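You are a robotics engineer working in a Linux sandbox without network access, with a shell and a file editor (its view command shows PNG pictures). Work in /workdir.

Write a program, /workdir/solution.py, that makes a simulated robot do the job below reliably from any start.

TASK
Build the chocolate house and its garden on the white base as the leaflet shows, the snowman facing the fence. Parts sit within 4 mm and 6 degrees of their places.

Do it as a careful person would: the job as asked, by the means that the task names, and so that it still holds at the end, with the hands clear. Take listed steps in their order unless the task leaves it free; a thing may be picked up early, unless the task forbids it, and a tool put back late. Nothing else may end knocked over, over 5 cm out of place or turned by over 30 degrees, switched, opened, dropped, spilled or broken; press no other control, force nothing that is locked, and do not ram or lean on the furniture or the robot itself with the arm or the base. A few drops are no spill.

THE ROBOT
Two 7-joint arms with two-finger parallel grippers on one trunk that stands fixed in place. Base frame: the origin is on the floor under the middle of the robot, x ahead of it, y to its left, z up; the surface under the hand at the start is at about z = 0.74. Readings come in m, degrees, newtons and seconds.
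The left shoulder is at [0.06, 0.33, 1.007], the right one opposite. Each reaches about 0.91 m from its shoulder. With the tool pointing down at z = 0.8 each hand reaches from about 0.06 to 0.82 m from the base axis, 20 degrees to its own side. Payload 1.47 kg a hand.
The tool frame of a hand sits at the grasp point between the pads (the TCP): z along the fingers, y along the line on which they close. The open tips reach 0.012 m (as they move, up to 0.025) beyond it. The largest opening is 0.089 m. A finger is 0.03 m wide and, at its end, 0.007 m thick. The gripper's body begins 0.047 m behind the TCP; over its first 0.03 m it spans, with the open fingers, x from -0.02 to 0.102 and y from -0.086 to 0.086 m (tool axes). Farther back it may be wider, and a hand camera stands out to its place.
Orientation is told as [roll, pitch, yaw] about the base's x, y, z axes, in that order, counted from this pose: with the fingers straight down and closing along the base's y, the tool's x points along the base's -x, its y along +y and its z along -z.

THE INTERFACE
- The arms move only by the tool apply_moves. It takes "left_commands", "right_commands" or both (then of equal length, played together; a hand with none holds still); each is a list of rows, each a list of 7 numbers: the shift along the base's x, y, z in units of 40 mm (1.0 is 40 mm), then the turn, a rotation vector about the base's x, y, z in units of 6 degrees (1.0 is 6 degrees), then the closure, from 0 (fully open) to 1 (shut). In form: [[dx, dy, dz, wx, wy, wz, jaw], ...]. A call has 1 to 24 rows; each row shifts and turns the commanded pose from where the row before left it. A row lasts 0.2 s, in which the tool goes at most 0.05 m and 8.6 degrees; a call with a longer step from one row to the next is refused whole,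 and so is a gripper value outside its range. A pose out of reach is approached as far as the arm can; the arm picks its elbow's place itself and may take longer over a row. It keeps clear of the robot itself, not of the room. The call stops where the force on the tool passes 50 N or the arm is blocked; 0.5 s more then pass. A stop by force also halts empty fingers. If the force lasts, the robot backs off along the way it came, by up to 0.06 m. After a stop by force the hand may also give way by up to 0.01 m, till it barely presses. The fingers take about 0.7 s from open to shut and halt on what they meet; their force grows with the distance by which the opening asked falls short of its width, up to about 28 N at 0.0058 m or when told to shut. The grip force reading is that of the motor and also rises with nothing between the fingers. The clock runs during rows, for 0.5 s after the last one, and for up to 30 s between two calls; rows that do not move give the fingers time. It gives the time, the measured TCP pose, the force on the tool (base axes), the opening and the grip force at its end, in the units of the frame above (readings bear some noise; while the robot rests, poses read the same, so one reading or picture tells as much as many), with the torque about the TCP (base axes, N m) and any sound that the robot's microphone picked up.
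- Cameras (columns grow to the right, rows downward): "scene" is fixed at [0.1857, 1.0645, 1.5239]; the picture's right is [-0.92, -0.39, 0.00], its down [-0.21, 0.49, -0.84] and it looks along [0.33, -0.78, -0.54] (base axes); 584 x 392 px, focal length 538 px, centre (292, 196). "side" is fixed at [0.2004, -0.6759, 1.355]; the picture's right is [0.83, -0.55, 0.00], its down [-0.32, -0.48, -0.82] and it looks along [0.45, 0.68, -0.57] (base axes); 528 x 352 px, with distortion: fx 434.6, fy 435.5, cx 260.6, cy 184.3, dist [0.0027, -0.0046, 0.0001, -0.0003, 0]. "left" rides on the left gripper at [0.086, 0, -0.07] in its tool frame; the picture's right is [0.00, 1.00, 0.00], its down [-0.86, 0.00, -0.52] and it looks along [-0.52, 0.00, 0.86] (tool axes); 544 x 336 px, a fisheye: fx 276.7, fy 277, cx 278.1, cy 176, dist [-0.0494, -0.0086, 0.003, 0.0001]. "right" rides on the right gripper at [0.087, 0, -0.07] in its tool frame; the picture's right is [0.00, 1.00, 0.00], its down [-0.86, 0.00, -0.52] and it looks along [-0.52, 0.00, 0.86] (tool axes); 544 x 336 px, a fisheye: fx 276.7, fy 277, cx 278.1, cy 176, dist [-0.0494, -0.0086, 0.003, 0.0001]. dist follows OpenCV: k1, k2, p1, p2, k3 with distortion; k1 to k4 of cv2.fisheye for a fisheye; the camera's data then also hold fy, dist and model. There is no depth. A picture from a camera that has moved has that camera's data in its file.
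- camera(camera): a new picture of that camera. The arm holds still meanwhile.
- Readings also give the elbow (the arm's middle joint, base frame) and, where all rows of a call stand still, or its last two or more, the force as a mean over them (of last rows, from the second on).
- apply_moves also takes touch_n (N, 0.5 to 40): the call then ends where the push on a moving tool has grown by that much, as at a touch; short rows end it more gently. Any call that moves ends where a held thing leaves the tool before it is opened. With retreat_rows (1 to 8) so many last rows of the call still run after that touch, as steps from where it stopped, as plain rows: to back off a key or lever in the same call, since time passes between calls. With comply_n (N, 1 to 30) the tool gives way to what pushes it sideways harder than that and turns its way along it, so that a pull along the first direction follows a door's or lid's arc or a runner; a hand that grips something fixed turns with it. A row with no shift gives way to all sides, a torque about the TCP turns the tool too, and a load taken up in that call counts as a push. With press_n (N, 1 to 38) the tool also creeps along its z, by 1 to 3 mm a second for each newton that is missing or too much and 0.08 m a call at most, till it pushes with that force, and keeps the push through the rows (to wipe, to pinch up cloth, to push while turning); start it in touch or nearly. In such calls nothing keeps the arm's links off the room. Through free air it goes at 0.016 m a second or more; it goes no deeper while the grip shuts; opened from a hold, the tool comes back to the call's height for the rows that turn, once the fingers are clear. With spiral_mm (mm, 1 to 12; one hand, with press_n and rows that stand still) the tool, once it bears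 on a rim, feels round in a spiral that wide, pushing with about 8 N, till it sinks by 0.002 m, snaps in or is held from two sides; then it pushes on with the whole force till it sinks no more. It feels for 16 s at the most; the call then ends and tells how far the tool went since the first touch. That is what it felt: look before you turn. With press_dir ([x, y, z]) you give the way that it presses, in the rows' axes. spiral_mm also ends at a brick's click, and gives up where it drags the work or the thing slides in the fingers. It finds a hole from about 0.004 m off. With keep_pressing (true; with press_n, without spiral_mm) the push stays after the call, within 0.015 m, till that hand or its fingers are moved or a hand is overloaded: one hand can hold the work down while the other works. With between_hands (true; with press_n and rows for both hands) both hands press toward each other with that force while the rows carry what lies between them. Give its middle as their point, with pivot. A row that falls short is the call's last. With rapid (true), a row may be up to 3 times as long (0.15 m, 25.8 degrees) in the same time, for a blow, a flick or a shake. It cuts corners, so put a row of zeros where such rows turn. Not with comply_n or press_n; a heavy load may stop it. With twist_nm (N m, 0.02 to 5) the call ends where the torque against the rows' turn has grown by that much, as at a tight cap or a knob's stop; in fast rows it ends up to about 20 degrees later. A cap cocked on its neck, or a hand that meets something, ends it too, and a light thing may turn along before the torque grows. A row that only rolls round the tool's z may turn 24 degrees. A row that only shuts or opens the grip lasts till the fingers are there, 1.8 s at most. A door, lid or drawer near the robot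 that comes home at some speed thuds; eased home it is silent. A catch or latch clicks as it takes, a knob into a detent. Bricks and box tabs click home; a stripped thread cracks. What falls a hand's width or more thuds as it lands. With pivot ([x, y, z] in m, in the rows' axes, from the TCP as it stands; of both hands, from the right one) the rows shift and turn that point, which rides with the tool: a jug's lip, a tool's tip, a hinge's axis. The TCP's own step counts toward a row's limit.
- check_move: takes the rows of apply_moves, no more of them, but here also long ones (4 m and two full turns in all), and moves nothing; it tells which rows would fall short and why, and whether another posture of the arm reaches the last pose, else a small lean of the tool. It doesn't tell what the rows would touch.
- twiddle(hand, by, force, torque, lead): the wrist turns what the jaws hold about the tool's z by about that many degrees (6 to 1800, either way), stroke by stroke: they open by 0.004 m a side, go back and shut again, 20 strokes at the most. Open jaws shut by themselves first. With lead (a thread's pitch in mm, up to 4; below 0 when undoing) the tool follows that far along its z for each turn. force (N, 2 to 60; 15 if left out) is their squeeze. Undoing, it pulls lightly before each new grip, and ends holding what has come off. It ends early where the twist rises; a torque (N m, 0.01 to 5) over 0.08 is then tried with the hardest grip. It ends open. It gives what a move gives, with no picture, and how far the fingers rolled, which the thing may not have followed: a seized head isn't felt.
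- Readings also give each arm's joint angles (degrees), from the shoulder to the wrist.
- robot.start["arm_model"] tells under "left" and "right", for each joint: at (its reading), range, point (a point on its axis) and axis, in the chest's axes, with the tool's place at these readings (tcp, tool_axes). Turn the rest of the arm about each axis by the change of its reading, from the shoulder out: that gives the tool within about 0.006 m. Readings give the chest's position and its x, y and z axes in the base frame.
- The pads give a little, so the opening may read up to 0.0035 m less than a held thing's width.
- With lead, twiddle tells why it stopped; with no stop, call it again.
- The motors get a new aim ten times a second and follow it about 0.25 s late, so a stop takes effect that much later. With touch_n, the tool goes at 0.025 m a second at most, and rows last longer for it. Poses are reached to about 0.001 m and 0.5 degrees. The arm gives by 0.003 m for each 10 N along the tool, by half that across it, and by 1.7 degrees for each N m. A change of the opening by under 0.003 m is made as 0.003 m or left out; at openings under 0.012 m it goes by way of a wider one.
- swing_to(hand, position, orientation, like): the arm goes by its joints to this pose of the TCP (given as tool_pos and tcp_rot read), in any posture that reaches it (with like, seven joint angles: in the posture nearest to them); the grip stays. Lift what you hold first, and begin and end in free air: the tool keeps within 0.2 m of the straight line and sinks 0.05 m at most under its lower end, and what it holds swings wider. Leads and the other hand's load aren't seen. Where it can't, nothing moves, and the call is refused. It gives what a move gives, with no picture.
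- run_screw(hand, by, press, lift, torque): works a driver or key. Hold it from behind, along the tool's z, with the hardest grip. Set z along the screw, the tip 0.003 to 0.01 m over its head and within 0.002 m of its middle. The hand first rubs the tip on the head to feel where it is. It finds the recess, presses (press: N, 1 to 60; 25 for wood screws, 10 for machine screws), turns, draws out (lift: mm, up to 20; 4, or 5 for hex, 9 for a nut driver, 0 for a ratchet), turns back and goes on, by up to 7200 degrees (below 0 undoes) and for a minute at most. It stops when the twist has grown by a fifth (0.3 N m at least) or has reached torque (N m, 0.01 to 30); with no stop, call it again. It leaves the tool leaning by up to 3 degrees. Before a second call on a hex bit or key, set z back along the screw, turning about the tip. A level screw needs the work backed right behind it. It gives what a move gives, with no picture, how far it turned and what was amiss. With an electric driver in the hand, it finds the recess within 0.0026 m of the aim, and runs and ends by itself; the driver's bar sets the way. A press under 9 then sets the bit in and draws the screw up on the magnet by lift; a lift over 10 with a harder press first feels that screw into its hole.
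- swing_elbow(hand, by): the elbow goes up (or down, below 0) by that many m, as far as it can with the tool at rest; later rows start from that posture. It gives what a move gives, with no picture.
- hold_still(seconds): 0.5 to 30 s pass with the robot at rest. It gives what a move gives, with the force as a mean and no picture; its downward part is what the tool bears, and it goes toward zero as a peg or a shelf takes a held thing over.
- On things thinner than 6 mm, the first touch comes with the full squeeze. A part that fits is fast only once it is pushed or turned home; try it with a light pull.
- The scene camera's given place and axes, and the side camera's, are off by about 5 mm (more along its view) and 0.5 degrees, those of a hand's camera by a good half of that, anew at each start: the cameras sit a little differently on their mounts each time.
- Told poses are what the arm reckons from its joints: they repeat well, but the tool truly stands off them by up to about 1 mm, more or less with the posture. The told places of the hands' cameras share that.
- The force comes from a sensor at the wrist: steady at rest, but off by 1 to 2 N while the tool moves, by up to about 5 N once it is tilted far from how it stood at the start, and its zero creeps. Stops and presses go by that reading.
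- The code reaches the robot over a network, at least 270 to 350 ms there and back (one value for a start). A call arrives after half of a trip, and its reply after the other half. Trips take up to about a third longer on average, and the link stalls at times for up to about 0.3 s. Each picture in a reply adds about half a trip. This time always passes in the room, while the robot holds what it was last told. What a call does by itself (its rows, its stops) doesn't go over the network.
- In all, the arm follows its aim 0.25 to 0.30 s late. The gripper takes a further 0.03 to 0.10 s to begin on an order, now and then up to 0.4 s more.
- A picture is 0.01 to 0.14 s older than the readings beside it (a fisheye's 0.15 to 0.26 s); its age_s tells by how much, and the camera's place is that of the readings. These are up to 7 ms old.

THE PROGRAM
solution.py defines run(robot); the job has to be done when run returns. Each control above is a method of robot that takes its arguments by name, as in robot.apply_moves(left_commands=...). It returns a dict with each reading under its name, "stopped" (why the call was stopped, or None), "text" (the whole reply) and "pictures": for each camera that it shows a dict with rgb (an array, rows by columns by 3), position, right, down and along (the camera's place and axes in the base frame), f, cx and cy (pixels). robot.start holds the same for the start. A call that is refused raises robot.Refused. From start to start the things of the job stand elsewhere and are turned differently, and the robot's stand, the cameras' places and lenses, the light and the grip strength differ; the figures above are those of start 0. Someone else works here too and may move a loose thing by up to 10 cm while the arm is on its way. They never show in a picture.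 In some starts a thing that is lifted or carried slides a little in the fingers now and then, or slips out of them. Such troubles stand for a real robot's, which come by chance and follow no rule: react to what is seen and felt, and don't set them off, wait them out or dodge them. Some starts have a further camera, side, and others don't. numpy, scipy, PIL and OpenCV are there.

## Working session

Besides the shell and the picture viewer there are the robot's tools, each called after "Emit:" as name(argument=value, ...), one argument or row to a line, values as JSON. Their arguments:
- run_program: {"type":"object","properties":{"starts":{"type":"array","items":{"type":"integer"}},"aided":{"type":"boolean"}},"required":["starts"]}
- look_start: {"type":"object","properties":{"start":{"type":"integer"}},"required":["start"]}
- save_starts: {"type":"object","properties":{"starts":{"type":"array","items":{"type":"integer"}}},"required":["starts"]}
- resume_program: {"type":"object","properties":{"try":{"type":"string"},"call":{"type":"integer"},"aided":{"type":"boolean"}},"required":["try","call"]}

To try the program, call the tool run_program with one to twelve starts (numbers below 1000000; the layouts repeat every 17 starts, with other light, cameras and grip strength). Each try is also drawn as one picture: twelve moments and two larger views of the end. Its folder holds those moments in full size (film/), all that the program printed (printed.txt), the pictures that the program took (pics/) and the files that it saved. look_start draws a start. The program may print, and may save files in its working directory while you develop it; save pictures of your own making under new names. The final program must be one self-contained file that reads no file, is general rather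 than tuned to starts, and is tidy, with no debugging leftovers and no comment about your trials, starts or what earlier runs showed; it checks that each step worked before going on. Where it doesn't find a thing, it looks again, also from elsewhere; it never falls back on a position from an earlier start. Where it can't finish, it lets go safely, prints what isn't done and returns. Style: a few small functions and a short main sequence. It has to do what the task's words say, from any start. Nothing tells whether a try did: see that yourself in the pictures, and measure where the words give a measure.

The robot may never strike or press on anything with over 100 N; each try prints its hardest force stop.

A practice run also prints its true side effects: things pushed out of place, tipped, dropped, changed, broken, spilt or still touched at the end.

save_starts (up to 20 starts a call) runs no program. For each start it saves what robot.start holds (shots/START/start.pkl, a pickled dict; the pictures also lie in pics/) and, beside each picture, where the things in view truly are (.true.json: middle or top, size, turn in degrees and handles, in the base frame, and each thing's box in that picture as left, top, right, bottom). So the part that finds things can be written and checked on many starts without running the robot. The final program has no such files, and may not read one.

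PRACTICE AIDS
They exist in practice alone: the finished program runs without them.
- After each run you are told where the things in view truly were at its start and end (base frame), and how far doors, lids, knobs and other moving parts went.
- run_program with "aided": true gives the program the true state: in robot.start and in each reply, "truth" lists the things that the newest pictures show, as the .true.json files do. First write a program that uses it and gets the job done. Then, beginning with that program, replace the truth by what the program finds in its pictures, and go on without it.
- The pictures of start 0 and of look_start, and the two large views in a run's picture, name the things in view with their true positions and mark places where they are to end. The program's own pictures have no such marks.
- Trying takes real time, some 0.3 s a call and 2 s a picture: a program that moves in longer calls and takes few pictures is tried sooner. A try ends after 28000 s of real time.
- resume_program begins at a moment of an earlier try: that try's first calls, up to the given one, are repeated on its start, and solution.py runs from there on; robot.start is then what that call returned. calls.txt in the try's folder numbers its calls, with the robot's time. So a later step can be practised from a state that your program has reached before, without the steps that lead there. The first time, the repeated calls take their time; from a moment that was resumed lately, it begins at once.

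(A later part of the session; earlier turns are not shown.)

```bash
cd /workdir; cat src/e_parts.py src/g_plan.py
```

```text
# ---------------------------------------------------------------- the parts, their seats and how they are held

HALF_FINGER = 15.5


class Hold:
    """A way to hold a part: the fingertips' place on it, the hand's yaw and lean, and the width between the pads."""

    def __init__(self, place, yaw, lean, width, frame=np.eye(4), effort=0.0):
        self.pose = frame @ tool_pose(place, yaw, lean) @ shift(0, 0, -fingertip(width))
        self.width, self.effort = width, effort + 0.6 * abs(sine(lean))
        self.opening, self.release = (min(width + room, FULL_OPENING) for room in (14, 7))


class Kind:
    """A kind of part.

    fallen: further holds, for a part that is not upright. tilts: how such a part may be laid on the table.
    turns: the turns about its own z axis that leave it the same. face: finds which way it faces.
    soft: it must not be squeezed. depth: how deep it goes into its seat.
    slant: how far it comes in sideways for each mm down. slide: how far it is slid home along its x axis.
    slots: where on the boards it may wait to be taken anew."""

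    def __init__(self, name, shape, seats, holds, fallen=(), tilts=(turn("x", 90),), turns=(0, 180),
                 face=lambda *_: True, soft=False, depth=SOCKET, slant=0.0, slide=0.0, slots=()):
        self.name, self.shape, self.seats, self.holds, self.face = name, shape, seats, holds, face
        self.fallen = [hold for hold in fallen
                       if Thing("hand", hand_shape(hold.width + 4), hold.pose).distance(Thing(name, shape)) > 0]
        self.turns, self.slots, self.tilts = [turn("z", angle) for angle in turns], slots, tilts
        self.soft, self.depth, self.slant, self.slide = soft, depth, np.r_[0, slant, 1], slide


class Part(Thing):
    def __init__(self, kind, pose, carrier=None):
        super().__init__(kind.name, kind.shape, pose, carrier)
        self.kind, self.seat, self.origin, self.setbacks = kind, None, None, collections.Counter()

    @property
    def holds(self):
        return self.kind.holds + ([] if self.upright else self.kind.fallen)

    def match(self, views, things, spans, slid=0.0):
        """How well a copy of it, slid down so far, can be fitted to some views, and at which pose."""
        shape = ICING if self.shape is ROOF and self.upright else self.shape
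        copy = Thing(self.name, shape, self.pose @ shift(0, 0, -slid))
        return fit(copy, views, [thing for thing in things if thing is not self], spans), copy.pose


def around(height, width, reach=15, leans=(0, 12, -12, 24, -24), **options):
    """Holds with the fingertips reaching so far beyond a point on the part's axis."""
    return [Hold((-reach * sine(lean), 0, height - reach * sine(90 + lean)), 0, lean, width, **options)
            for lean in leans]


def down_to(height, width, leans, yaws=(0,), reach=0):
    """Holds with the fingertips' lowest corners at that height."""
    return [Hold(carry(turn("z", yaw), np.array([-reach * sine(lean), 0, height + HALF_FINGER * abs(sine(lean))])),
                 yaw, lean, width) for yaw in yaws for lean in leans]


def pinches(*pairs, reach=2.5, leans=(0, 20, -20, 34, -34, 44, -44, 52, -52)):
    """Holds on a part that lies on its side, between two points (x, z, x, z) of its outline.

    A leaning hand takes it with the fingertips' corners, which reach so far beyond those points."""
    holds = []
    for first, second in np.reshape(pairs, (-1, 2, 2)):
        x, z = (first + second) / 2
        frame = shift(x, 0, z) @ turn("y", -bearing(second - first)) @ turn("x", -90)
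        for yaw, lean in itertools.product((90, 270), leans):
            along = np.sign(lean) * (6 * sine(90 + 2 * lean) - HALF_FINGER * sine(90 + lean))
            place = carry(turn("z", yaw), np.array([along, 0, HALF_FINGER * abs(sine(lean)) - reach]))
            holds.append(Hold(place, yaw, lean, norm(second - first), frame, 1.5))
    return holds


def either_side(*pairs):
    return [np.multiply(pair, (side, 1, side, 1)) for side in (1, -1) for pair in pairs]


def sockets(*places, yaw=0):
    return [shift(x, y, -SOCKET) @ turn("z", yaw) for x, y in places]


ANY_TURN, FAR_LEANS = range(0, 360, 15), (-34, -60)
RIDGE = shift(0, 22, 100 - SOCKET)
GABLE_SEATS, STICK_SEATS = sockets((0, 68.5), (0, -24.5)), sockets((-26, -74), (26, -74))
FENCE_SEATS = sockets((-80, -74), (80, -74))
LONG_SLOTS = [(RACK, slot) for slot in sockets((0, 84), (0, 42))]
SHORT_SLOTS = LONG_SLOTS + [(BASE, slot) for slot in FENCE_SEATS]

GABLES = Kind("gable", GABLE, GABLE_SEATS, around(80, 7),
              pinches(*either_side((61.6, 63.5, 65.6, 60.5), (50, 0, 61.2, 62.9))),
              slots=LONG_SLOTS + [(BASE, slot) for slot in GABLE_SEATS])
WALLS = Kind("side wall", WALL, sockets((-46.5, 22), (46.5, 22), yaw=90), around(54, 7, leans=(0, 10, -10)),
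             pinches(*[(-40.5, z, 40.5, z) for z in (38, 20)], *[(x, 0, x, 61) for x in (0, -20, 20)]),
             face=face_wall, slots=LONG_SLOTS)
DOORS = Kind("door", DOOR, sockets((0, -34.5)),
             [Hold((0, 4.3 - 15 * sine(90 + lean), 25 - 15 * sine(lean)), -90, lean, 28) for lean in (10, 15, 20)],
             pinches((-14, 36, 14, 36), (-14, 15, 14, 15), (0, 0, 0, 56), (-14, 0, 4, 55.4), (14, 0, -4, 55.4)),
             slant=-0.2, slots=SHORT_SLOTS)
ROOFS = Kind("roof", ROOF, [RIDGE @ turn("z", yaw) @ turn("y", SLOPE) @ shift(36.3, 0, -3.7) for yaw in (0, 180)],
             down_to(12.7, 24, (0, 12, -12, 24, -24, 36, -36), (0, 180), 16),
             [hold for side in (-90, 90) for yaw in (-90, 90) for hold in
              around(34, 7, 12, (0,), frame=shift(0, 0, 7.2) @ turn("y", side) @ turn("z", yaw), effort=5)],
             tilts=(turn("y", -40), turn("y", 40)), turns=(0,), face=face_roof, slide=5.5)
WAFERS = Kind("wafer", WAFER, [RIDGE @ shift(0, 0, 3.2) @ turn("z", 90)],
              down_to(2.5, 12.05, (0, 7, -7, 14, -14, 28, -28)), tilts=(), face=face_wafer, soft=True)
TREES = Kind("tree", TREE, sockets((-101, 45), (101, 45)), around(64, 7),
             pinches((-19, 42, 19, 42), (-25, 18, 25, 18), (-13.5, 63, 13.5, 63), (-9, 8, 9, 8),
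                     *either_side((25, 18, -19, 42), (25, 18, -13.5, 63), (9, 0, -13.5, 63))), slots=SHORT_SLOTS)
BODIES = Kind("snowman's body", BODY, [shift(97, -25, -9.5)],
              around(23, 33, 9, (0, 12, -12, 20, -20)) + around(23, 33, 9, FAR_LEANS, effort=1),
              [hold for roll in (0, 35, -35) for hold in
               around(0, 33, 7, range(-168, 169, 24), frame=shift(0, 0, 23) @ turn("x", roll), effort=1.5)],
              tilts=(turn("x", 60),), turns=ANY_TURN, face=face_body, soft=True, depth=9.5)
HEADS = Kind("snowman's head", HEAD, [shift(97, -25, 21.3) @ turn("z", 180)],
             down_to(31, 15, (0, 12, -12, 22, -22), ANY_TURN) + down_to(31, 15, FAR_LEANS, ANY_TURN, 16),
             pinches((-12, 31, 12, 31), (-12, 22, 12, 22), reach=10.5)
             + pinches((-12, 8, 12, 8), (0, 0.5, 0, 40.5), (-3.3, -11, 3.3, -11), reach=4, leans=(0,)),
             turns=(0,), face=face_head, soft=True, depth=8)
STICKS = Kind("candy stick", STICK, STICK_SEATS, around(50, 10),
              pinches((-5, 38, 5, 38), (-5, 15, 5, 15), (-5, 52, 5, 52), (0, 0, 0, 60), reach=4),
              turns=ANY_TURN, face=face_stick, slots=[(BASE, slot) for slot in STICK_SEATS])
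FENCES = Kind("fence", FENCE, FENCE_SEATS,
              around(24, 7, 8, (0, 10, -10)) + around(35, 7, 8, (0, 10, -10, 20, -20), effort=1),
              pinches((-35, 31, 35, 31), (-35, 15, 35, 15), *[(x, 0, x, 40) for x in (0, -28, 28)]), slots=SHORT_SLOTS)

STEPS = [GABLES, WALLS, DOORS, ROOFS, WAFERS, TREES, BODIES, HEADS, STICKS, FENCES]
SNOWMAN = BODIES, HEADS
ON_RACK = [(DOORS, 0, -84), (WALLS, 0, -42), (WALLS, 0, 0), (GABLES, 0, 42), (GABLES, 0, 84)]
ON_TRAY = [(TREES, -47, 77), (TREES, 47, 77), (FENCES, -47, 33), (FENCES, 47, 33),
           (STICKS, -72, -19), (STICKS, -26, -19)]


# ---------------------------------------------------------------- choosing a hand and a hold

Move = collections.namedtuple("Move", "cost part arm hold start_turn carrier seat final")
NO_MOVE = Move(np.inf, *[None] * 7)


def crowding(tools, opening, obstacles):
    """A cost for the hand coming near things at these poses; infinite if it would run into one."""
    hands = [Thing("hand", hand_shape(opening), tool) for tool in tools]
    cost = 0.0
    for thing in obstacles:
        if norm((thing.pose - tools[0])[:2, 3]) < thing.shape.reach + 220:
            room = min(hand.distance(thing) for hand in hands)
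            if room < -0.5:
                return np.inf
            cost += max(0.0, 1 - room / 10) ** 2 + 3 * max(0.0, 0.8 - room)
    return cost


def efforts(arm, tools, possible):
    """How hard it is for an arm to work at each of an array of tool poses, and to rise from there."""
    costs = np.full(possible.shape, np.inf)
    if possible.any():
        strain = np.maximum(*[arm.chain.solve(shift(0, 0, rise) @ tools[possible])[1] for rise in (0, 60)])
        costs[possible] = np.where(strain < 0.95, 2 * strain ** 2 + 1.5 * (1 + tools[possible][:, 2, 2]), np.inf)
    return costs


class Stand:
    """A pose at which a part is taken or set down, and the cost of working there by each arm, hold and turn."""

    def __init__(self, scene, part, carrier, local, toll=0.0, final=False):
        self.carrier, self.local, self.toll, self.final, self.checked = carrier, local, toll, final, set()
        self.obstacles = scene.obstacles(part)
        self.holds, pose = part.holds, carrier.pose @ local if carrier else local
        self.upright = bool(carrier) or pose[2, 2] > 0.99
        self.tools = np.array([pose @ np.array(part.kind.turns) @ hold.pose for hold in self.holds])
        lowest = np.array([(tools[:, 2] @ np.c_[corners, np.ones(len(corners))].T).min(1) for tools, corners in
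                           zip(self.tools, [hand_shape(hold.opening).corners for hold in self.holds])])
        possible = (self.tools[..., 2, 2] < -0.35) & (lowest > scene.table - 0.5)
        self.costs = np.array([efforts(arm, self.tools, possible) for arm in scene.arms])
        if final:
            self.costs += 0.15 * (1 + self.tools[..., :3, 0] @ unit(scene.base.middle - pose[:3, 3]))

    def confirm(self, arm, hold):
        """Count the crowding at the best turn for an arm and a hold; tell whether that had been done already."""
        spin = self.costs[arm, hold].argmin()
        if (hold, spin) in self.checked:
            return True
        tool, opening = self.tools[hold, spin], self.holds[hold].release if self.final else self.holds[hold].opening
        way = [tool, tool @ shift(0, 0, -35), shift(0, 0, 60) @ tool]
        self.costs[:, hold, spin] += crowding(way, opening, self.obstacles)
        self.checked.add((hold, spin))
        return False


def first_stand(scene, part):
    """Where a part is now. If it is held, that arm and hold are the only choice."""
    stand = Stand(scene, part, None, part.pose)
    stand.upright = part.upright
    for number, arm in enumerate(scene.arms):
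        if arm.part is part:
            stand.costs[:] = np.inf
            stand.costs[number, part.holds.index(arm.hold), 0] = 0.01
            stand.checked.add((part.holds.index(arm.hold), 0))
    return stand


def route(scene, part, stands):
    """The first move on the cheapest way from the first stand to the last. Crowding is counted only where it matters.

    The snowman's balls roll in the fingers, so they go to their seats only after they have stood on their pegs."""
    holds = part.holds
    extras = np.array([[[stand.toll + hold.effort + part.setbacks[arm, hold, bool(stand.carrier)] for hold in holds]
                        for arm in scene.arms] for stand in stands])
    while True:
        costs = np.array([stand.costs.min(2) for stand in stands])
        legs = (costs[:, None] + (costs + extras)[None]).reshape(len(stands), len(stands), -1)
        legs[[part.kind in SNOWMAN and not stand.upright and stands[-1].final for stand in stands], -1] = np.inf
        totals, onward = dijkstra(legs.min(2).T, indices=len(stands) - 1, return_predecessors=True)
        if totals[0] > 40:
            return NO_MOVE
        path = [0]
        while onward[path[-1]] >= 0:
            path.append(onward[path[-1]])
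        grips = [(a, b, divmod(legs[a, b].argmin(), len(holds))) for a, b in zip(path, path[1:])]
        if all(stands[end].confirm(*grip) for a, b, grip in grips for end in (a, b)):
            (arm, hold), goal = grips[0][2], stands[path[1]]
            taken, left = (part.kind.turns[stand.costs[arm, hold].argmin()] for stand in (stands[0], goal))
            return Move(totals[0], part, scene.arms[arm], holds[hold], taken,
                        goal.carrier, goal.local @ left, goal.final)


def clear_spots(scene, part):
    """The roomiest patches of the table within easy reach."""
    spots = np.array([(x, y, scene.table) for x in range(340, 661, 40) for y in range(-300, 301, 40)])
    others = np.concatenate([carry(thing.pose, thing.shape.points[::3]) for thing in scene.things if thing is not part])
    room = np.array([min(120, norm(others[:, :2] - spot[:2], axis=1).min()) for spot in spots])
    covered = np.array([any(board.distance(part.at(shift(*spot))) < 15 for board in scene.boards) for spot in spots])
    room -= 0.1 * norm(spots[:, :2] - (470, 0), axis=1) + 1000 * covered
    return [shift(*spots[index]) for index in spread_out(spots / 4, room, 3, 1)]


def laid(part, tilt):
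    """The pose of a part that lies over the origin, tilted so."""
    return shift(*-carry(tilt, part.shape.middle)[:2], -carry(tilt, part.shape.corners)[:, 2].min()) @ tilt


def rests(scene, part, seat=None):
    """Stands at which a part may wait to be taken anew: free slots, and the table."""
    kind, spots = part.kind, clear_spots(scene, part)
    places = [(board, slot, 2) for board, slot in scene.slots(kind) if slot is not seat]
    places += [(None, spot @ turn("z", yaw), 4 if kind.slots else 2)
               for spot in spots for yaw in range(0, 360 // len(kind.turns), 45)]
    if not part.upright:
        places += [(None, spot @ turn("z", yaw) @ laid(part, tilt), 5)
                   for spot in spots for yaw in range(0, 360, 45) for tilt in kind.tilts]
    return [Stand(scene, part, carrier, local, toll) for carrier, local, toll in places
            if all(part.at(carrier.pose @ local if carrier else local).distance(other) > 1
                   for other in scene.things if other not in (part, carrier))]


def vacant(scene, kind):
    return [seat for seat in kind.seats if not any(part.seat is seat for part in scene.parts(kind))]


def ends(scene, part, seat):
    return [first_stand(scene, part), Stand(scene, part, scene.base, seat, final=True)]


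def plan(scene, part, seat):
    """The next move for a part: straight to its seat, or to a rest on the way there."""
    start, goal = ends(scene, part, seat)
    move = route(scene, part, [start, goal])
    return move if move.cost < 4 else route(scene, part, [start, *rests(scene, part, seat), goal])


def way_out(scene, part):
    """The level shift that gives a fallen part the most room, without running it into anything."""
    others = [thing for thing in scene.things if thing is not part]

    def rooms(step):
        return np.array([part.at(shift(*step) @ shift(0, 0, 2) @ part.pose).distance(other) for other in others])

    def cost(step):
        blocked = any((rooms(share * step) < np.minimum(rooms(0 * step), 1) - 1).any() for share in (0.25, 0.5, 1))
        return 100 * blocked + ((1 - rooms(step) / 30) ** 2).sum() + norm((part.middle + step)[:2] - (480, 0)) / 1000

    return min((np.array([x, y, 0]) for length in (25, 50) for x, y in circle(0, 0, length, 12)), key=cost)


def finger_on(scene, part, step):
    """The arm and the tool pose that best put the shut fingertips on top of a part, to drag it by a step."""
    obstacles = scene.obstacles(part)
    options = []
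    for x, y in [(0, 0)] + circle(0, 0, 18, 6):
        above = part.middle + (x, y, 100)
        drop = part.entry(above, np.array([[0.0, 0.0, -1.0]]))[0]
        for arm, yaw, lean in itertools.product(scene.arms, range(0, 360, 45), (0, 25, -25) if drop < np.inf else ()):
            tool = Hold(above - (0, 0, drop - HALF_FINGER * abs(sine(lean))), yaw, lean, 0).pose
            options.append((np.hypot(x, y) / 18 + abs(lean) / 25, arm, tool))
    ranked = sorted(options, key=lambda option: option[0] + 2 * option[1].chain.solve([option[2]])[1][0] ** 2)
    for _, arm, tool in ranked:
        way = [tool, shift(*step) @ tool, shift(0, 0, 40) @ tool]
        if arm.reaches(way).all() and crowding(way, 0, obstacles) < 2:
            return arm, tool
    raise Trouble(f"no hand can get at the {part.name}")


def choose(scene, kind):
    """The vacant seat that is hardest to fill, and the spare part that suits it best."""
    spare = [part for part in scene.parts(kind) if part.seat is None]
    options = [min(((route(scene, part, ends(scene, part, seat)).cost, part, seat) for part in spare),
                   key=lambda option: option[0]) for seat in vacant(scene, kind)]
    return max(options, key=lambda option: option[0])[1:]
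```

```bash
cd /workdir; cat src/h_job.py
```

```text
# ---------------------------------------------------------------- taking a part

def grasp(move):
    return move.part.pose @ move.start_turn @ move.hold.pose


def approach(scene, move):
    """Bring the hand before a part and measure it from two sides; tell whether it lies as the move assumes."""
    arm, part, planned = move.arm, move.part, move.part.pose

    def as_planned(views):
        faced = part.kind.face(part, views, scene.things) or not move.final
        return faced and move.hold in part.holds and norm(gap(planned, part.pose)) < 15

    front, off = (planned[:3, 1], 30) if part.kind is HEADS else (grasp(move)[:3, 0], 90)
    arm.opening = move.hold.opening
    aside = scene.look_at(arm, part.middle, [bearing(front) - off, bearing(front) + off])
    scene.measure(part, [aside], 12 if part.upright else 3)
    if not as_planned([aside]):
        return False
    arm.travel(grasp(move) @ shift(0, 0, -45))
    ahead = arm.look()
    if part.upright:
        scene.measure(part, [ahead], 4)
    scene.measure(part, [ahead, aside], 2)
    return as_planned([ahead, aside])


def pick(scene, move):
    """Take a part and lift it clear."""
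    arm, part, hold, tool = move.arm, move.part, move.hold, grasp(move)
    if arm.line(tool, stride=10, touch_n=7):
        arm.line(shift(0, 0, 1.2) @ arm.pose)
        if not part.upright and arm.line(shift(0, 0, 1.2) @ tool, stride=1, touch_n=5):
            arm.line(shift(0, 0, 0.6) @ arm.pose)
    reached = norm(gap(arm.pose, tool)) < 3.5
    if reached:
        arm.grip(hold.width - min(0.6, 0.5 * sum(part.setbacks.values())) if part.kind.soft else 0)
    if not (reached and (arm.grips(hold.width) or part.kind.soft)):
        arm.draw_back(hold.opening)
        raise Trouble(f"the {part.name} wasn't caught")
    arm.look()
    arm.part, arm.hold, part.origin = part, hold, part.state
    part.carrier = Thing("pads", None, np.eye(4), arm)
    part.local = twist(untwist(inv(arm.pose) @ tool) * (1, 0, 1, 0, 1, 0)) @ inv(hold.pose)
    arm.line(shift(0, 0, 14) @ arm.pose, stride=5)
    arm.line(shift(0, 0, 100) @ arm.pose)
    check_hold(scene, arm, arm.look())


def follow_slip(scene, part, view, share):
    """While a pinched part's model fits poorly, shift and then swivel it between the pads, if that clearly helps."""
    pads = part.carrier
    for spans, poor in (((3, 0.5, 3, 0.2, 0, 0.2), 0.8), ((3, 1, 3, 2, 10, 2), 0.6)):
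        if share < poor:
            before, found = pads.state, fit(pads, [view], scene.things, spans, [part])
            pads.state, share = (pads.state, found) if found > share + 0.2 else (before, share)
    return share


def follow_roll(body, view):
    """Roll a held body's model, where its hole clearly shows that it has rolled between the pads."""
    centre = body.pose @ shift(*BALL)
    hollow = Thing("hollow", HOLLOW, centre)
    if fit(hollow, [view], [], (0, 0, 0, 8, 8, 0)) > PRESENT:
        roll = untwist(inv(centre) @ hollow.pose)
        body.pose = centre @ twist(roll * (abs(roll) > (1, 1, 1, 1.5, 5, 1))) @ shift(*-BALL)


def check_hold(scene, arm, view):
    """See that the part is still in the hand, and how it lies there."""
    part = arm.part
    if part.upright and part.kind in (*SNOWMAN, ROOFS):
        spans = (5, 1, 6, 0, 2, 0) if part.kind is ROOFS else (0, 0, 7, 0, 0, 0)
        matches = [part.match([view], scene.things, spans, slid) for slid in (0, 10)]
        part.pose = max(matches, key=lambda match: match[0])[1]
    share = fit(part.carrier, [view], scene.things, (0, 0.5, 0, 0.2, 0, 0.2), [part])
    if part.upright and part.kind is BODIES:
        follow_roll(part, view)
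    if not part.upright and (part.kind.soft or arm.hold in part.kind.fallen):
        share = follow_slip(scene, part, view, share)
    if part.kind.soft:
        held = face_wafer(part, [view], scene.things) if part.kind is WAFERS else share > PRESENT
    else:
        held = abs(arm.width - arm.hold.width) < 3 or arm.grips(arm.hold.width)
    if not held:
        raise Lost(arm.release())


def drag(scene, part):
    """Pull a part that can't be gripped where it lies out into the open, under the fingertips."""
    step = way_out(scene, part)
    arm, tool = finger_on(scene, part, step)
    arm.opening = 0
    scene.use(arm)
    arm.travel(shift(0, 0, 15) @ tool)
    arm.line(shift(0, 0, -2) @ tool, stride=0.7, touch_n=4)
    arm.play([np.r_[step / 20, 0, 0, 0]] * 20, press_n=3, press_dir=[0, 0, -1], touch_n=10)
    arm.line(shift(0, 0, 45) @ arm.pose, stride=10)
    part.pose = shift(*step) @ part.pose
    raise Lost(part)


# ---------------------------------------------------------------- setting it in its place

HOVER, JAMMED = 32.0, 3.2
AIMS = (0, 0), (0, 2.5), (0, 0), (0.7, 0.3), (-0.7, -0.3), (0, -2.5), (0, 0.7), (0, -0.7)


def seat_pose(move):
    return move.carrier.pose @ move.seat if move.carrier else move.seat


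def seat_axes(move):
    """The axes along which a part is aimed and lowered."""
    return seat_pose(move)[:3, :3] if move.carrier else np.eye(3)


def tool_for(move, place):
    """Where the tool must be for the held part to stand so far off its seat."""
    return shift(*seat_axes(move) @ place) @ seat_pose(move) @ inv(move.part.pose) @ move.arm.pose


def offset(move):
    """How far the part is shifted and turned off its seat."""
    return (gap(seat_pose(move), move.part.pose).reshape(2, 3) @ seat_axes(move)).ravel()


def sight(scene, move, doubt):
    """Look at the held part and the base together."""
    view = move.arm.look()
    check_hold(scene, move.arm, view)
    if move.carrier:
        scene.measure(move.carrier, [view], doubt)


def aim(scene, move, place):
    """Bring the held part exactly to a place over its seat."""
    for _ in range(3):
        sight(scene, move, 4)
        error = offset(move) - np.r_[place, 0, 0, 0]
        move.arm.nudge(tool_for(move, place))
        if norm(error[:2]) < 1.5 and norm(error[3:]) < 1.2:
            return


def lower(scene, move, feel_round):
    """Lower the held part till it bears, feeling round for the opening if asked; tell whether it went in."""
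    arm, part, kind, down = move.arm, move.part, move.part.kind, -seat_axes(move)[:, 2]
    arm.line(shift(*down * (offset(move)[2] + 1)) @ arm.pose, stride=1.5, touch_n=4 if kind.soft else 7)
    if kind in SNOWMAN:
        check_hold(scene, arm, arm.look())
    if offset(move)[2] > kind.depth + 1.5:
        part.pose = shift(*down * (offset(move)[2] - kind.depth)) @ part.pose
    if feel_round and offset(move)[2] > kind.depth - 2.5:
        arm.play([np.zeros(6)] * 2, press_n=10, spiral_mm=3, press_dir=down.tolist())
    return offset(move)[2] < kind.depth - 2.5 or not move.carrier


def set_in(scene, move):
    """Put the held part into its seat; where it bears too soon, try again a little to the side.

    A part that has slid in the fingers bears too soon as well: a touch on the rim, well aside, tells by how much."""
    arm, kind = move.arm, move.part.kind
    slide = kind.slide * move.final
    for attempt, (x, y) in enumerate(AIMS):
        aim(scene, move, (x, y, HOVER) if not slide else (-slide, 0, HOVER))
        if lower(scene, move, attempt > 2 and abs(y) < 1 and not kind.soft and not slide):
            if slide:
                height = offset(move)[2] + 0.7
                arm.line(tool_for(move, (-slide, 0, height)), tool_for(move, (-0.5, 0, height)), stride=1, touch_n=5)
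            return
        arm.line(shift(*seat_axes(move)[:, 2] * (HOVER - offset(move)[2])) @ arm.pose, stride=5)
    raise Trouble(f"the {kind.name} would not go in")


def place(scene, move):
    """Carry the held part to its seat, set it in, let go and see that it stays."""
    arm, part, kind = move.arm, move.part, move.part.kind
    rise = scene.base.pose[:3, :3] @ kind.slant * max(25, scene.table + 95 - seat_pose(move)[2, 3])
    over = (-kind.slide * move.final, 0, HOVER)
    scene.use(arm)
    arm.travel(shift(*rise) @ tool_for(move, over))
    sight(scene, move, 12)
    arm.line(shift(*rise) @ tool_for(move, over), tool_for(move, over), stride=10, touch_n=7)
    set_in(scene, move)
    arm.release()
    part.state = move.carrier, move.seat, bool(move.carrier) or move.seat[2, 2] > 0.99
    view = arm.look()
    if move.carrier:
        fit(move.carrier, [view], scene.things, move.carrier.spans(3))
    share, part.pose = part.match([view], scene.things, part.spans(3))
    if share < PRESENT:
        raise Lost(part)
    scene.settle(part)


def note_seat(scene, part):
    """Note in which seat a part has been let go, if in any; tell whether it has."""
    telling, play = part.shape.telling | (part.kind is HEADS), 6 if part.kind.slots else 3.5
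    for seat, spin in itertools.product(vacant(scene, part.kind), part.kind.turns):
        error = untwist(inv(scene.base.pose @ seat @ spin) @ part.pose)
        there = norm(error[:3]) < play and error[2] < JAMMED and norm(error[3:] * telling) < 5
        if there and all(arm.part is not part for arm in scene.arms):
            part.state, part.seat = (scene.base, seat @ spin, True), seat
    return part.seat is not None


# ---------------------------------------------------------------- the job

def build(scene, kind):
    """Fill a vacant seat with a part of this kind. Tell whether that went smoothly."""
    part, seat = choose(scene, kind)
    for _ in range(24):
        if note_seat(scene, part):
            return not part.setbacks
        move = plan(scene, part, seat)
        if move is NO_MOVE and part.carrier:
            break
        attempt = move.arm, move.hold, bool(move.carrier)
        try:
            if move is NO_MOVE:
                drag(scene, part)
            elif move.arm.part:
                place(scene, move)
            elif approach(scene, move):
                pick(scene, move)
        except Lost as lost:
            part.setbacks[attempt] += 0.3
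            scene.find_again(lost.thing)
        except Trouble:
            part.setbacks[attempt] += 5 if move.arm and move.arm.part else 1
    raise Trouble(f"the {part.name} would not go into its place")


def inspect(scene):
    """Look at the work from three sides, and find whatever has left its seat."""
    views = scene.look_round(scene.base.middle)
    fit(scene.base, views, scene.things, scene.base.spans(12))
    for part in [thing for thing in scene.things if isinstance(thing, Part) and thing.seat is not None]:
        shown = sum(len(view.outline(part, scene.things)[0]) for view in views)
        share, pose = part.match(views, scene.things, part.spans(3) + (0, 0, 4 * bool(part.setbacks), 0, 0, 0))
        if shown > 40 and (share < 0.35 or gap(part.pose, pose)[2] > JAMMED):
            part.seat, part.pose = None, part.pose if share < 0.35 else pose
            scene.find_again(part)
            note_seat(scene, part)


def unbuilt(scene):
    return [kind for kind in STEPS for _ in vacant(scene, kind)]


def withdraw(scene):
    """Set down whatever is still held, and take both hands away."""
    for arm in sorted(scene.arms, key=lambda arm: arm.pose[2, 3]):
        for rest in rests(scene, arm.part) if arm.part else []:
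            move = route(scene, arm.part, [first_stand(scene, arm.part), rest]) if arm.part else NO_MOVE
            with contextlib.suppress(Trouble):
                if move.arm:
                    place(scene, move)
        with contextlib.suppress(Trouble):
            arm.park()


def run(robot):
    scene = Scene(robot)
    try:
        scene.explore()
        for _ in range(30):
            if unbuilt(scene) and not (build(scene, unbuilt(scene)[0]) and unbuilt(scene)):
                inspect(scene)
    except (Trouble, robot.Refused) as trouble:
        print(f"Stopped: {trouble}.")
    withdraw(scene)
    if unbuilt(scene):
        print("Not in place:", ", ".join(kind.name for kind in unbuilt(scene)))
```

```bash
cd /workdir; cat src/d_arm.py src/f_scene.py
```

```text
# ---------------------------------------------------------------- the arms

FULL_OPENING = 88.9
CLEAR_HEIGHT, TRAVEL_HEIGHT = 900.0, 1000.0


class Chain:
    """An arm's kinematics, for postures with the elbow up."""

    def __init__(self, start, side):
        model, chest = start["arm_model"][side], np.array(start["chest axes"])
        origin = 1000 * np.array(start["chest position"])
        self.at, self.limits = np.array(model["at"]), np.array(model["range"])
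        self.points = 1000 * np.array(model["point"]) @ chest + origin
        self.axes = unit(np.array(model["axis"]) @ chest)
        self.tool = shift(*1000 * np.array(model["tcp"]) @ chest + origin)
        self.tool[:3, :3] = Rotation.from_matrix((np.array(model["tool_axes"]) @ chest).T).as_matrix()
        self.shoulder = self.points[0]

    def forward(self, joints):
        """The tool's pose and each joint's point and axis, for a stack of postures."""
        pose, points, axes = np.tile(np.eye(4), (len(joints), 1, 1)), [], []
        for point, axis, angles in zip(self.points, self.axes, (joints - self.at).T):
            points.append(pose[:, :3] @ np.r_[point, 1])
            axes.append(pose[:, :3, :3] @ axis)
            link = np.tile(np.eye(4), (len(joints), 1, 1))
            link[:, :3, :3] = Rotation.from_rotvec(angles[:, None] * axis, degrees=True).as_matrix()
            link[:, :3, 3] = point - link[:, :3, :3] @ point
            pose = pose @ link
        return pose @ self.tool, np.stack(points, 1), np.stack(axes, 1)

    def solve(self, goals):
        """Joint angles for a stack of tool poses, and the strain of each: 0 at ease, 1 or more out of reach."""
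        goals = np.array(goals)
        wrist = goals[:, :3, 3] - 200 * goals[:, :3, 2] - self.shoulder
        joints = np.tile([0.0, 10, 0, 95, 0, 70, 0], (len(goals), 1))
        joints[:, 0] = np.degrees(np.arctan2(wrist[:, 1], wrist[:, 0])) * np.sign(self.axes[0, 2])
        for step in range(30):
            pose, points, axes = self.forward(joints)
            spin = Rotation.from_matrix(goals[:, :3, :3] @ pose[:, :3, :3].transpose(0, 2, 1)).as_rotvec()
            error = np.c_[goals[:, :3, 3] - pose[:, :3, 3], 250 * spin]
            slopes = np.concatenate([np.cross(axes, pose[:, None, :3, 3] - points), 250 * axes], axis=2)
            slopes[:, slice(0, 6) if step < 3 else 2] = 0
            change = np.linalg.solve(slopes @ slopes.transpose(0, 2, 1) + 300 * np.eye(7), slopes @ error[..., None])
            joints += np.degrees(change[..., 0]).clip(-(60 if step < 3 else 20), 60 if step < 3 else 20)
        joints = (joints + 180) % 360 - 180
        room = np.minimum(joints - self.limits[:, 0], self.limits[:, 1] - joints).min(1)
        stretch = norm(points[:, 5] - self.shoulder, axis=1)
        trunk = np.clip(points[:, 5], *np.sort([self.shoulder * (1, 0, 1), self.shoulder * (1, -1, 1)], axis=0))
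        strain = np.max([(stretch - 570) / 78, (330 - stretch) / 70, (25 - room) / 20, (40 - abs(joints[:, 5])) / 25,
                         (280 - norm(points[:, 5] - trunk, axis=1)) / 70, norm(error, axis=1) - 1], axis=0)
        return joints, strain.clip(0)


class Arm:
    """One arm with its gripper and camera."""

    def __init__(self, robot, side):
        self.robot, self.side, self.chain = robot, side, Chain(robot.start, side)
        self.sign = 1 if side == "left" else -1
        self.bias, self.part, self.hold = np.zeros(6), None, None
        self.read(robot.start)
        self.opening = min(self.width, FULL_OPENING)
        told = inv(self.pose) @ told_camera(robot.start["pictures"][side])
        pitch = np.degrees(np.arcsin(told[0, 2]))
        self.told_mount = self.mount = shift(told[0, 3], 0, told[2, 3]) @ turn("y", pitch) @ turn("z", 90)

    def read(self, reply):
        self.reading = shift(*1000 * np.array(reply[self.side + "_tool_pos"]))
        self.reading[:3, :3] = Rotation.from_euler("xyz", reply[self.side + "_tcp_rot"], degrees=True).as_matrix()
        self.pose = stepped(self.reading @ DOWN, self.bias)
        self.width = 1000 * reply[self.side + "_gripper_width"]
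        if self.part and "left the tool" in (reply["stopped"] or ""):
            raise Lost(self.release())
        return reply["stopped"]

    def release(self):
        """Let go of the part, and return it."""
        part, self.part = self.part, None
        part.put_on(None)
        self.draw_back(self.hold.release)
        return part

    def draw_back(self, opening):
        self.grip(opening)
        self.line(self.pose @ shift(0, 0, -45), stride=10)

    def play(self, steps, **options):
        """Play shifts and turns; return why the robot stopped early, if it did."""
        jaw = float(np.clip(1 - self.opening / FULL_OPENING, 0, 1))
        rows = [[*map(float, np.array(step) / (40, 40, 40, 6, 6, 6)), jaw] for step in steps]
        for first in range(0, len(rows), 24):
            reply = self.robot.apply_moves(**{self.side + "_commands": rows[first:first + 24]}, **options)
            if self.read(reply):
                return reply["stopped"]
        return None

    def line(self, *goals, stride=40.0, **options):
        """Go straight from pose to pose, by stride mm a row at most, and settle."""
        steps = []
        for start, goal in zip((self.pose, *goals), goals):
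            step = gap(start, goal)
            count = int(max(norm(step[:3]) / stride, norm(step[3:]) / 7)) + 1
            steps += [step / count] * count + [np.zeros(6)]
        return self.play(steps + [np.zeros(6)], **options)

    def nudge(self, goal):
        """Make a small correction as part of a larger move, since the arm ignores steps that are too fine."""
        askew = norm(gap(self.pose, goal)[5]) > 0.18 or norm(gap(self.pose, goal)[3:]) > 0.7
        self.line(stepped(goal, [0, 0, 4, 0, 0, 1.5 * askew]), goal, touch_n=7)

    def grip(self, opening):
        self.opening = opening
        self.play([np.zeros(6)])

    def grips(self, width):
        """Whether the fingers bear on something that wide, once they have come to rest."""
        for _ in range(4):
            before = self.width
            self.read(self.robot.hold_still(seconds=0.5))
            if abs(self.width - before) < 0.3:
                break
        return abs(self.width - width) < 3

    def reaches(self, poses):
        return self.chain.solve(poses)[1] < 1

    def aloft(self, pose):
        """The nearest pose at travelling height that is easy to reach."""
        inward = unit((self.chain.shoulder - pose[:3, 3]) * (1, 1, 0))
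        poses = [shift(*back * inward) @ raised(pose, TRAVEL_HEIGHT) for back in range(0, 161, 20)]
        return poses[(self.chain.solve(poses)[1] + 0.05 * np.arange(len(poses))).argmin()]

    def swing(self, goal):
        """Go by the joints, with the elbow up; False if the robot finds no way."""
        turned_by = Rotation.from_matrix((goal @ DOWN)[:3, :3]).as_euler("xyz", degrees=True)
        try:
            self.read(self.robot.swing_to(hand=self.side, position=(goal[:3, 3] / 1000).tolist(),
                                          orientation=turned_by.tolist(), like=self.chain.solve([goal])[0][0].tolist()))
        except self.robot.Refused:
            return False
        return True

    def cross(self, goal, splits=3):
        """Swing to a pose at travelling height, in shorter legs where one would dip or is refused."""
        way = self.chain.forward(np.linspace(*self.chain.solve([self.pose, goal])[0], 9))[0]
        if (way[:, 2, 3].min() > TRAVEL_HEIGHT - 35 or not splits) and self.swing(goal):
            return
        if not splits:
            raise Trouble(f"the {self.side} arm finds no way")
        self.cross(self.aloft(way[4]), splits - 1)
        self.cross(goal, splits - 1)

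    def travel(self, goal):
        """Go straight up, across at travelling height and straight down to a pose in free air."""
        if self.pose[2, 3] < TRAVEL_HEIGHT - 10:
            self.line(raised(self.pose, CLEAR_HEIGHT), self.aloft(self.pose))
        self.cross(self.aloft(goal))
        stopped = None
        for pose, options in ((raised(goal, CLEAR_HEIGHT), {}), (goal, {"stride": 10, "touch_n": 10})):
            if norm(gap(self.pose, pose)) > 3 and not stopped:
                stopped = self.line(pose, **options)
        if norm(gap(self.pose, goal)) > 6:
            raise Trouble(f"the {self.side} arm fell short: {stopped}")

    def park(self):
        pose = tool_pose((280, 500 * self.sign, 1060), 0)
        if norm(gap(self.pose, pose)) > 10:
            self.travel(pose)

    def look(self):
        """Take a picture. Its camera's place tells the tool's pose more finely than the readings do."""
        picture = self.robot.camera(camera=self.side)["pictures"][self.side]
        self.pose = told_camera(picture) @ inv(self.told_mount)
        self.bias = gap(self.reading @ DOWN, self.pose)
        return View(picture, self.pose @ self.mount, Thing("hand", hand_shape(round(self.width)), self.pose))


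def raised(pose, height):
    return shift(0, 0, max(0, height - pose[2, 3])) @ pose


def tool_pose(place, yaw, lean=0.0):
    """The tool at a place with its camera toward yaw, leaning toward the camera's side."""
    return shift(*place) @ turn("z", yaw) @ turn("y", lean) @ turn("x", 180)


def feel_height(arm, base):
    """The height of the base's top, by a light touch."""
    outward = unit((base.pose[:3, 3] - arm.chain.shoulder) * (1, 1, 0))
    tool = tool_pose(base.pose[:3, 3] - 40 * outward + (0, 0, fingertip(arm.opening)), bearing(outward) - 45 * arm.sign)
    arm.travel(shift(0, 0, 15) @ tool)
    for _ in range(6):
        before = arm.pose[2, 3]
        touched = arm.line(shift(0, 0, -15) @ tool, stride=0.7, touch_n=4)
        if touched and before - arm.pose[2, 3] < 1:
            return before - fingertip(arm.width)
    raise Trouble("the base can't be felt")


def calibrate(arm, base):
    """Find how the camera truly sits on the hand, from looks at the base from all round. Returns those looks."""
    outward = (base.pose[:3, 3] - arm.chain.shoulder) * (1, 1, 0)
    above = base.pose[:3, 3] + (0, 0, 130) - unit(outward) * max(0, norm(outward) - 620)
    poses = [tool_pose(above, bearing(outward) + yaw) for yaw in (-135, -45, 45, 135)]
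    poses += [tool_pose(above + (0, 0, 10) - 70 * unit(outward), bearing(outward) + yaw, lean)
              for yaw, lean in ((150, 12), (0, -35))]
    looks = []
    for pose in itertools.compress(poses, arm.reaches(poses)):
        arm.travel(pose)
        view, seen = arm.look(), base.at(base.pose)
        fit(seen, [view], [], (14, 14, 8, 0, 0, 3))
        share = fit(seen, [view], [], (2, 2, 2, 1, 1, 1))
        if share < 0.3:
            raise Lost(base)
        if share > 0.6:
            points = view.outline(seen, [])[0][::3]
            looks.append((view, carry(inv(seen.pose), points), view.pixels(points)))
    if len(looks) < 4:
        raise Lost(base)

    def misses(guess):
        for view, _, _ in looks:
            view.camera = view.hand.pose @ arm.mount @ twist(guess[:6])
        pose = base.pose @ shift(*guess[6:8]) @ turn("z", guess[8])
        return np.concatenate([(view.pixels(carry(pose, points)) - pixels).ravel() for view, points, pixels in looks]
                              + [guess[:6] * (0.3, 0.3, 0.3, 3, 3, 3)])

    best = least_squares(misses, np.zeros(9), loss="soft_l1", f_scale=0.7).x
    if np.percentile(abs(misses(best)), 90) > 1.5:
        raise Lost(base)
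    arm.mount = arm.mount @ twist(best[:6])
    base.pose = base.pose @ shift(*best[6:8]) @ turn("z", best[8])
    return [view for view, _, _ in looks]


# ---------------------------------------------------------------- the table and what is on it

Guess = collections.namedtuple("Guess", "merit share purity state place views")
LOOKING_OPENING = 21.0
LOOKOUTS = (480, 280, 180, -12), (610, 130, 180, -10), (590, 330, 0, -35), (700, 280, -75, -22), (510, 60, -25, -25)
LOOK_VARIANTS = (0, -30, 30, -80, 80), (0, -20, 15, -35), (0, 40, 80, 130, 190), (0, 50)  # yaw, lean, back, up
CLEAR, PRESENT = 0.55, 0.42


class Scene:
    """Both arms, and what is known of the things on the table."""

    def __init__(self, robot):
        self.arms = [Arm(robot, side) for side in ("left", "right")]
        self.table = 740.0
        self.base = Thing("base", BASE, shift(0, 0, self.table + BOARD))
        self.things = [self.base]

    def explore(self):
        """Find the base, calibrate the cameras on it and then find all the rest."""
        self.find(self.base, [arm.look() for arm in self.arms], clear=0.3)
        views = []
        for arm in self.free_arms(self.base.middle):
            views += self.tune(arm, feel=not views) + self.survey(arm)
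        self.things.append(find_leaflet(views, self.obstacles(), self.table))
        rack, tray = (Thing(*board, shift(0, 0, self.table + BOARD)) for board in (("rack", RACK), ("tray", TRAY)))
        for board, load in ((rack, ON_RACK), (tray, ON_TRAY)):
            self.things += [board] + [Part(kind, shift(x, y, -SOCKET), board) for kind, x, y in load]
            self.find(board, views)
        self.things.append(Part(WAFERS, shift(0, -77.3, 0), tray))
        for kind in (ROOFS, ROOFS, BODIES, HEADS):
            self.things.append(Part(kind, shift(0, 0, self.table)))
            self.find(self.things[-1], views)

    def tune(self, arm, feel):
        """Calibrate an arm's camera on the base, if asked after feeling its height. Returns the looks that it took."""
        arm.opening = LOOKING_OPENING
        for _ in range(4):
            with contextlib.suppress(Trouble):
                self.use(arm)
                if feel:
                    self.table = feel_height(arm, self.base) - BOARD
                    self.base.pose[2, 3] = self.table + BOARD
                return calibrate(arm, self.base)
            self.find(self.base, self.survey(arm), clear=0.3)
        raise Trouble(f"the {arm.side} camera can't be calibrated")

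    def parts(self, kind):
        return [thing for thing in self.things if thing.shape is kind.shape]

    @property
    def boards(self):
        return [thing for thing in self.things if thing.shape in BOARDS]

    def slots(self, kind):
        return [(board, slot) for shape, slot in kind.slots for board in self.boards if board.shape is shape]

    def group(self, thing):
        """A thing together with the parts that stand on it, if it is the rack or the tray."""
        return [thing] + [part for part in self.things if part.carrier is thing is not self.base]

    def obstacles(self, *but):
        """The table and the things on it, but for some."""
        return [Thing("table", TABLE, shift(0, 0, self.table))] + [thing for thing in self.things if thing not in but]

    def free_arms(self, place):
        return sorted([arm for arm in self.arms if not arm.part], key=lambda arm: norm(arm.chain.shoulder - place))

    def use(self, arm):
        for other in self.arms:
            if other is not arm:
                other.park()

    def survey(self, arm, further=0.0):
        """Pictures of an arm's half of the table."""
        self.use(arm)
        views = []
        for x, y, yaw, lean in LOOKOUTS:
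            pose = tool_pose((x + further, y * arm.sign, TRAVEL_HEIGHT), (yaw + further / 2) * arm.sign, lean)
            arm.travel(arm.aloft(pose))
            views.append(arm.look())
        return views

    def look_at(self, arm, place, yaws):
        """A close view of a place, with the camera on about one of these sides."""
        above = np.r_[place[:2], self.table + 155]
        inward = unit((arm.chain.shoulder - above) * (1, 1, 0))
        options = np.array(list(itertools.product(yaws, *LOOK_VARIANTS)))
        poses = np.array([tool_pose(above + back * inward + (0, 0, up), yaw + off, lean)
                          for yaw, off, lean, back, up in options])
        sight = inv(poses @ arm.mount) @ np.r_[place[:2], min(place[2], above[2] - 80), 1]
        across, down = np.degrees(np.arctan2(sight[:, :2].T, sight[:, 2]))
        costs = abs(options) @ (0, 1 / 40, 1 / 40, 1 / 80, 1 / 50) + (across / 35) ** 4 + ((down + 10) / 15) ** 4
        strain = arm.chain.solve(poses)[1]
        ranked = np.argsort(costs + 3 * strain ** 4)
        reachable = poses[ranked[strain[ranked] < 1][:60]]
        free = (pose for pose in reachable if crowding([pose], arm.opening, self.obstacles()) < 0.1)
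        self.use(arm)
        arm.travel(next(free, arm.aloft(poses[ranked[0]])))
        return arm.look()

    def look_round(self, place):
        """Close views of a place from three sides."""
        arm = self.free_arms(place)[0]
        arm.opening = LOOKING_OPENING
        return [self.look_at(arm, place, [bearing(place - arm.chain.shoulder) + yaw]) for yaw in (-60, 60, 180)]

    def find(self, thing, views, fallen=False, clear=CLEAR):
        """Find a thing anywhere on the table. Till it is clear, look closer at the best guess, or from elsewhere."""
        visited, last = [thing.middle] * fallen, thing.state
        for attempt in range(9):
            guesses = sorted(self.guesses(thing, views, fallen), key=lambda guess: -guess.merit)
            afar = [guess for guess in guesses if all(norm((guess.place - place)[:2]) > 45 for place in visited)]
            best = guesses[0] if guesses else None
            sure = best and best.share > clear - 0.015 * attempt and best.purity > min(0.4, 1 - best.share)
            if sure and not (fallen and afar and best is afar[0]):
                return self.adopt(thing, best)
            thing.state = last
            if afar and (attempt % 3 < 2 or afar[0].share > clear):
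                visited.append(afar[0].place)
                views = views[-16:] + self.look_round(afar[0].place)
            else:
                further = (0, 40, -50)[attempt // 3]
                views = [view for arm in self.free_arms(thing.middle) for view in self.survey(arm, further)]
        raise Trouble(f"the {thing.name} is nowhere to be seen")

    def leads(self, thing, search, fallen):
        """States from which to fit a thing: where it was, where it may have dropped in, and where its colours show."""
        states, flip = [thing.state], thing.shape.spin(turn("x" if fallen else "z", 180))
        tilts = [np.eye(4), *(thing.kind.tilts if fallen else ())]
        levels = (0, 0, BOARD - SOCKET, BOARD, BOARD) if fallen else (0,)
        seeds = search.seeds(tilts, levels, 6000)
        poses = [*search.climb(seeds, np.array([1, 1, 0, 0, 0, 1]))]
        if fallen:
            sockets = self.slots(thing.kind) + [(self.base, seat) for seat in thing.kind.seats]
            states += [thing.origin or thing.state] + [(board, slot, True) for board, slot in sockets]
            askew = posed(0, Rotation.random(200, 0).as_rotvec(True))
            poses += [*search.climb(np.r_[seeds, search.seeds(askew, levels, 12000)], 1)]
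        flips = [np.eye(4), flip][:1 + (fallen or thing in self.boards)]
        return states + [(None, pose @ flip, not fallen) for pose in poses for flip in flips]

    def guesses(self, thing, views, fallen):
        """Where a thing may be, by its colours and outline. It must rest on something, and not lie within it."""
        traced, load = self.group(thing), [other for other in self.things if thing in (other, other.carrier)]
        known = self.obstacles(*load)
        search = Search(thing, load, views, known, self.table)
        for thing.state in self.leads(thing, search, fallen):
            if search.scores(thing.pose[None])[1] < 0.2 or thing.middle[0] > WORKSPACE[..., 0].max():
                continue
            best = sorted(views, key=lambda view: -len(view.outline(traced[-1], self.things)[0])
                          / norm(view.camera[:3, 3] - thing.middle) ** 2)[:3]
            share = fit(thing, best, self.things, thing.spans(6 if fallen else 12), traced)
            if fallen and share > 0.2:
                faced = thing.kind.face(thing, best, self.things) or thing.kind is HEADS
                share, thing.pose = thing.match(best, self.things, thing.spans(2)) if faced else (0.0, thing.pose)
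                self.settle(thing)
            (score,), (purity,) = search.scores(thing.pose[None])
            score = max(score, share - 0.7)
            if (share > 0.2 and score > 0 and min(map(thing.distance, known)) < 6
                    and not (isinstance(thing, Part) and any(map(thing.sinks_into, known)))):
                merit = score * share ** 2 * (1 + 0.15 * thing.level)
                yield Guess(merit, share, purity, thing.state, thing.middle, best)

    def adopt(self, thing, guess):
        thing.state = guess.state
        if isinstance(thing, Part):
            thing.kind.face(thing, guess.views, self.things)

    def settle(self, thing):
        """Level the model of a fallen thing where it is nearly level, and then let it down onto what bears it."""
        if thing.upright:
            return
        if thing.shape.axis:
            _, first, second = np.roll(thing.pose[2, :3], -"xyz".index(thing.shape.axis))
            thing.pose = thing.pose @ thing.shape.spin(turn(thing.shape.axis, bearing((second, -first))))
        up = thing.pose[2, :3]
        level = unit(up * (abs(up) > sine(3.5)))
        thing.pose = thing.pose @ thing.shape.spin(twist(np.r_[0, 0, 0, np.degrees(np.cross(level, up))]))
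        thing.upright = level[2] > 0.9999
        rises = self.table + np.array([0, BOARD - SOCKET, BOARD]) - carry(thing.pose, thing.shape.corners)[:, 2].min()
        if thing.level and abs(rises).min() < 2.5:
            thing.pose = shift(0, 0, min(rises, key=abs)) @ thing.pose

    def find_again(self, thing):
        """Find a thing that has been moved, or has fallen. If it stood on a board, that may have been moved."""
        views, root = self.look_round(thing.middle), thing.carrier or thing
        if root in self.boards:
            with contextlib.suppress(Trouble):
                seen = root.at(root.pose)
                if fit(seen, views, [other for other in self.things if other is not root], root.spans(12)) > 0.7:
                    root.pose = seen.pose
                else:
                    self.find(root, views)
                    views = self.look_round(thing.middle)
                return self.measure(thing, views, 2)
            thing.put_on(None)
        self.find(thing, views, fallen=isinstance(thing, Part))

    def measure(self, thing, views, doubt):
        """Fit a thing, and the board under it, to close views."""
        root = thing.carrier or thing
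        before = root.state, thing.state
        fit(root, views, self.things, root.spans(doubt), self.group(root))
        share = fit(root, views, self.things, root.spans(1).clip((1, 1, 1, 0, 0, 0)), self.group(root))
        if thing is not root:
            share = fit(thing, views, self.things, thing.spans(1) * (1, 1, 1, 2, 2, 2))
        if share < PRESENT:
            root.state, thing.state = before
            raise Lost(thing)
        self.settle(thing)
```

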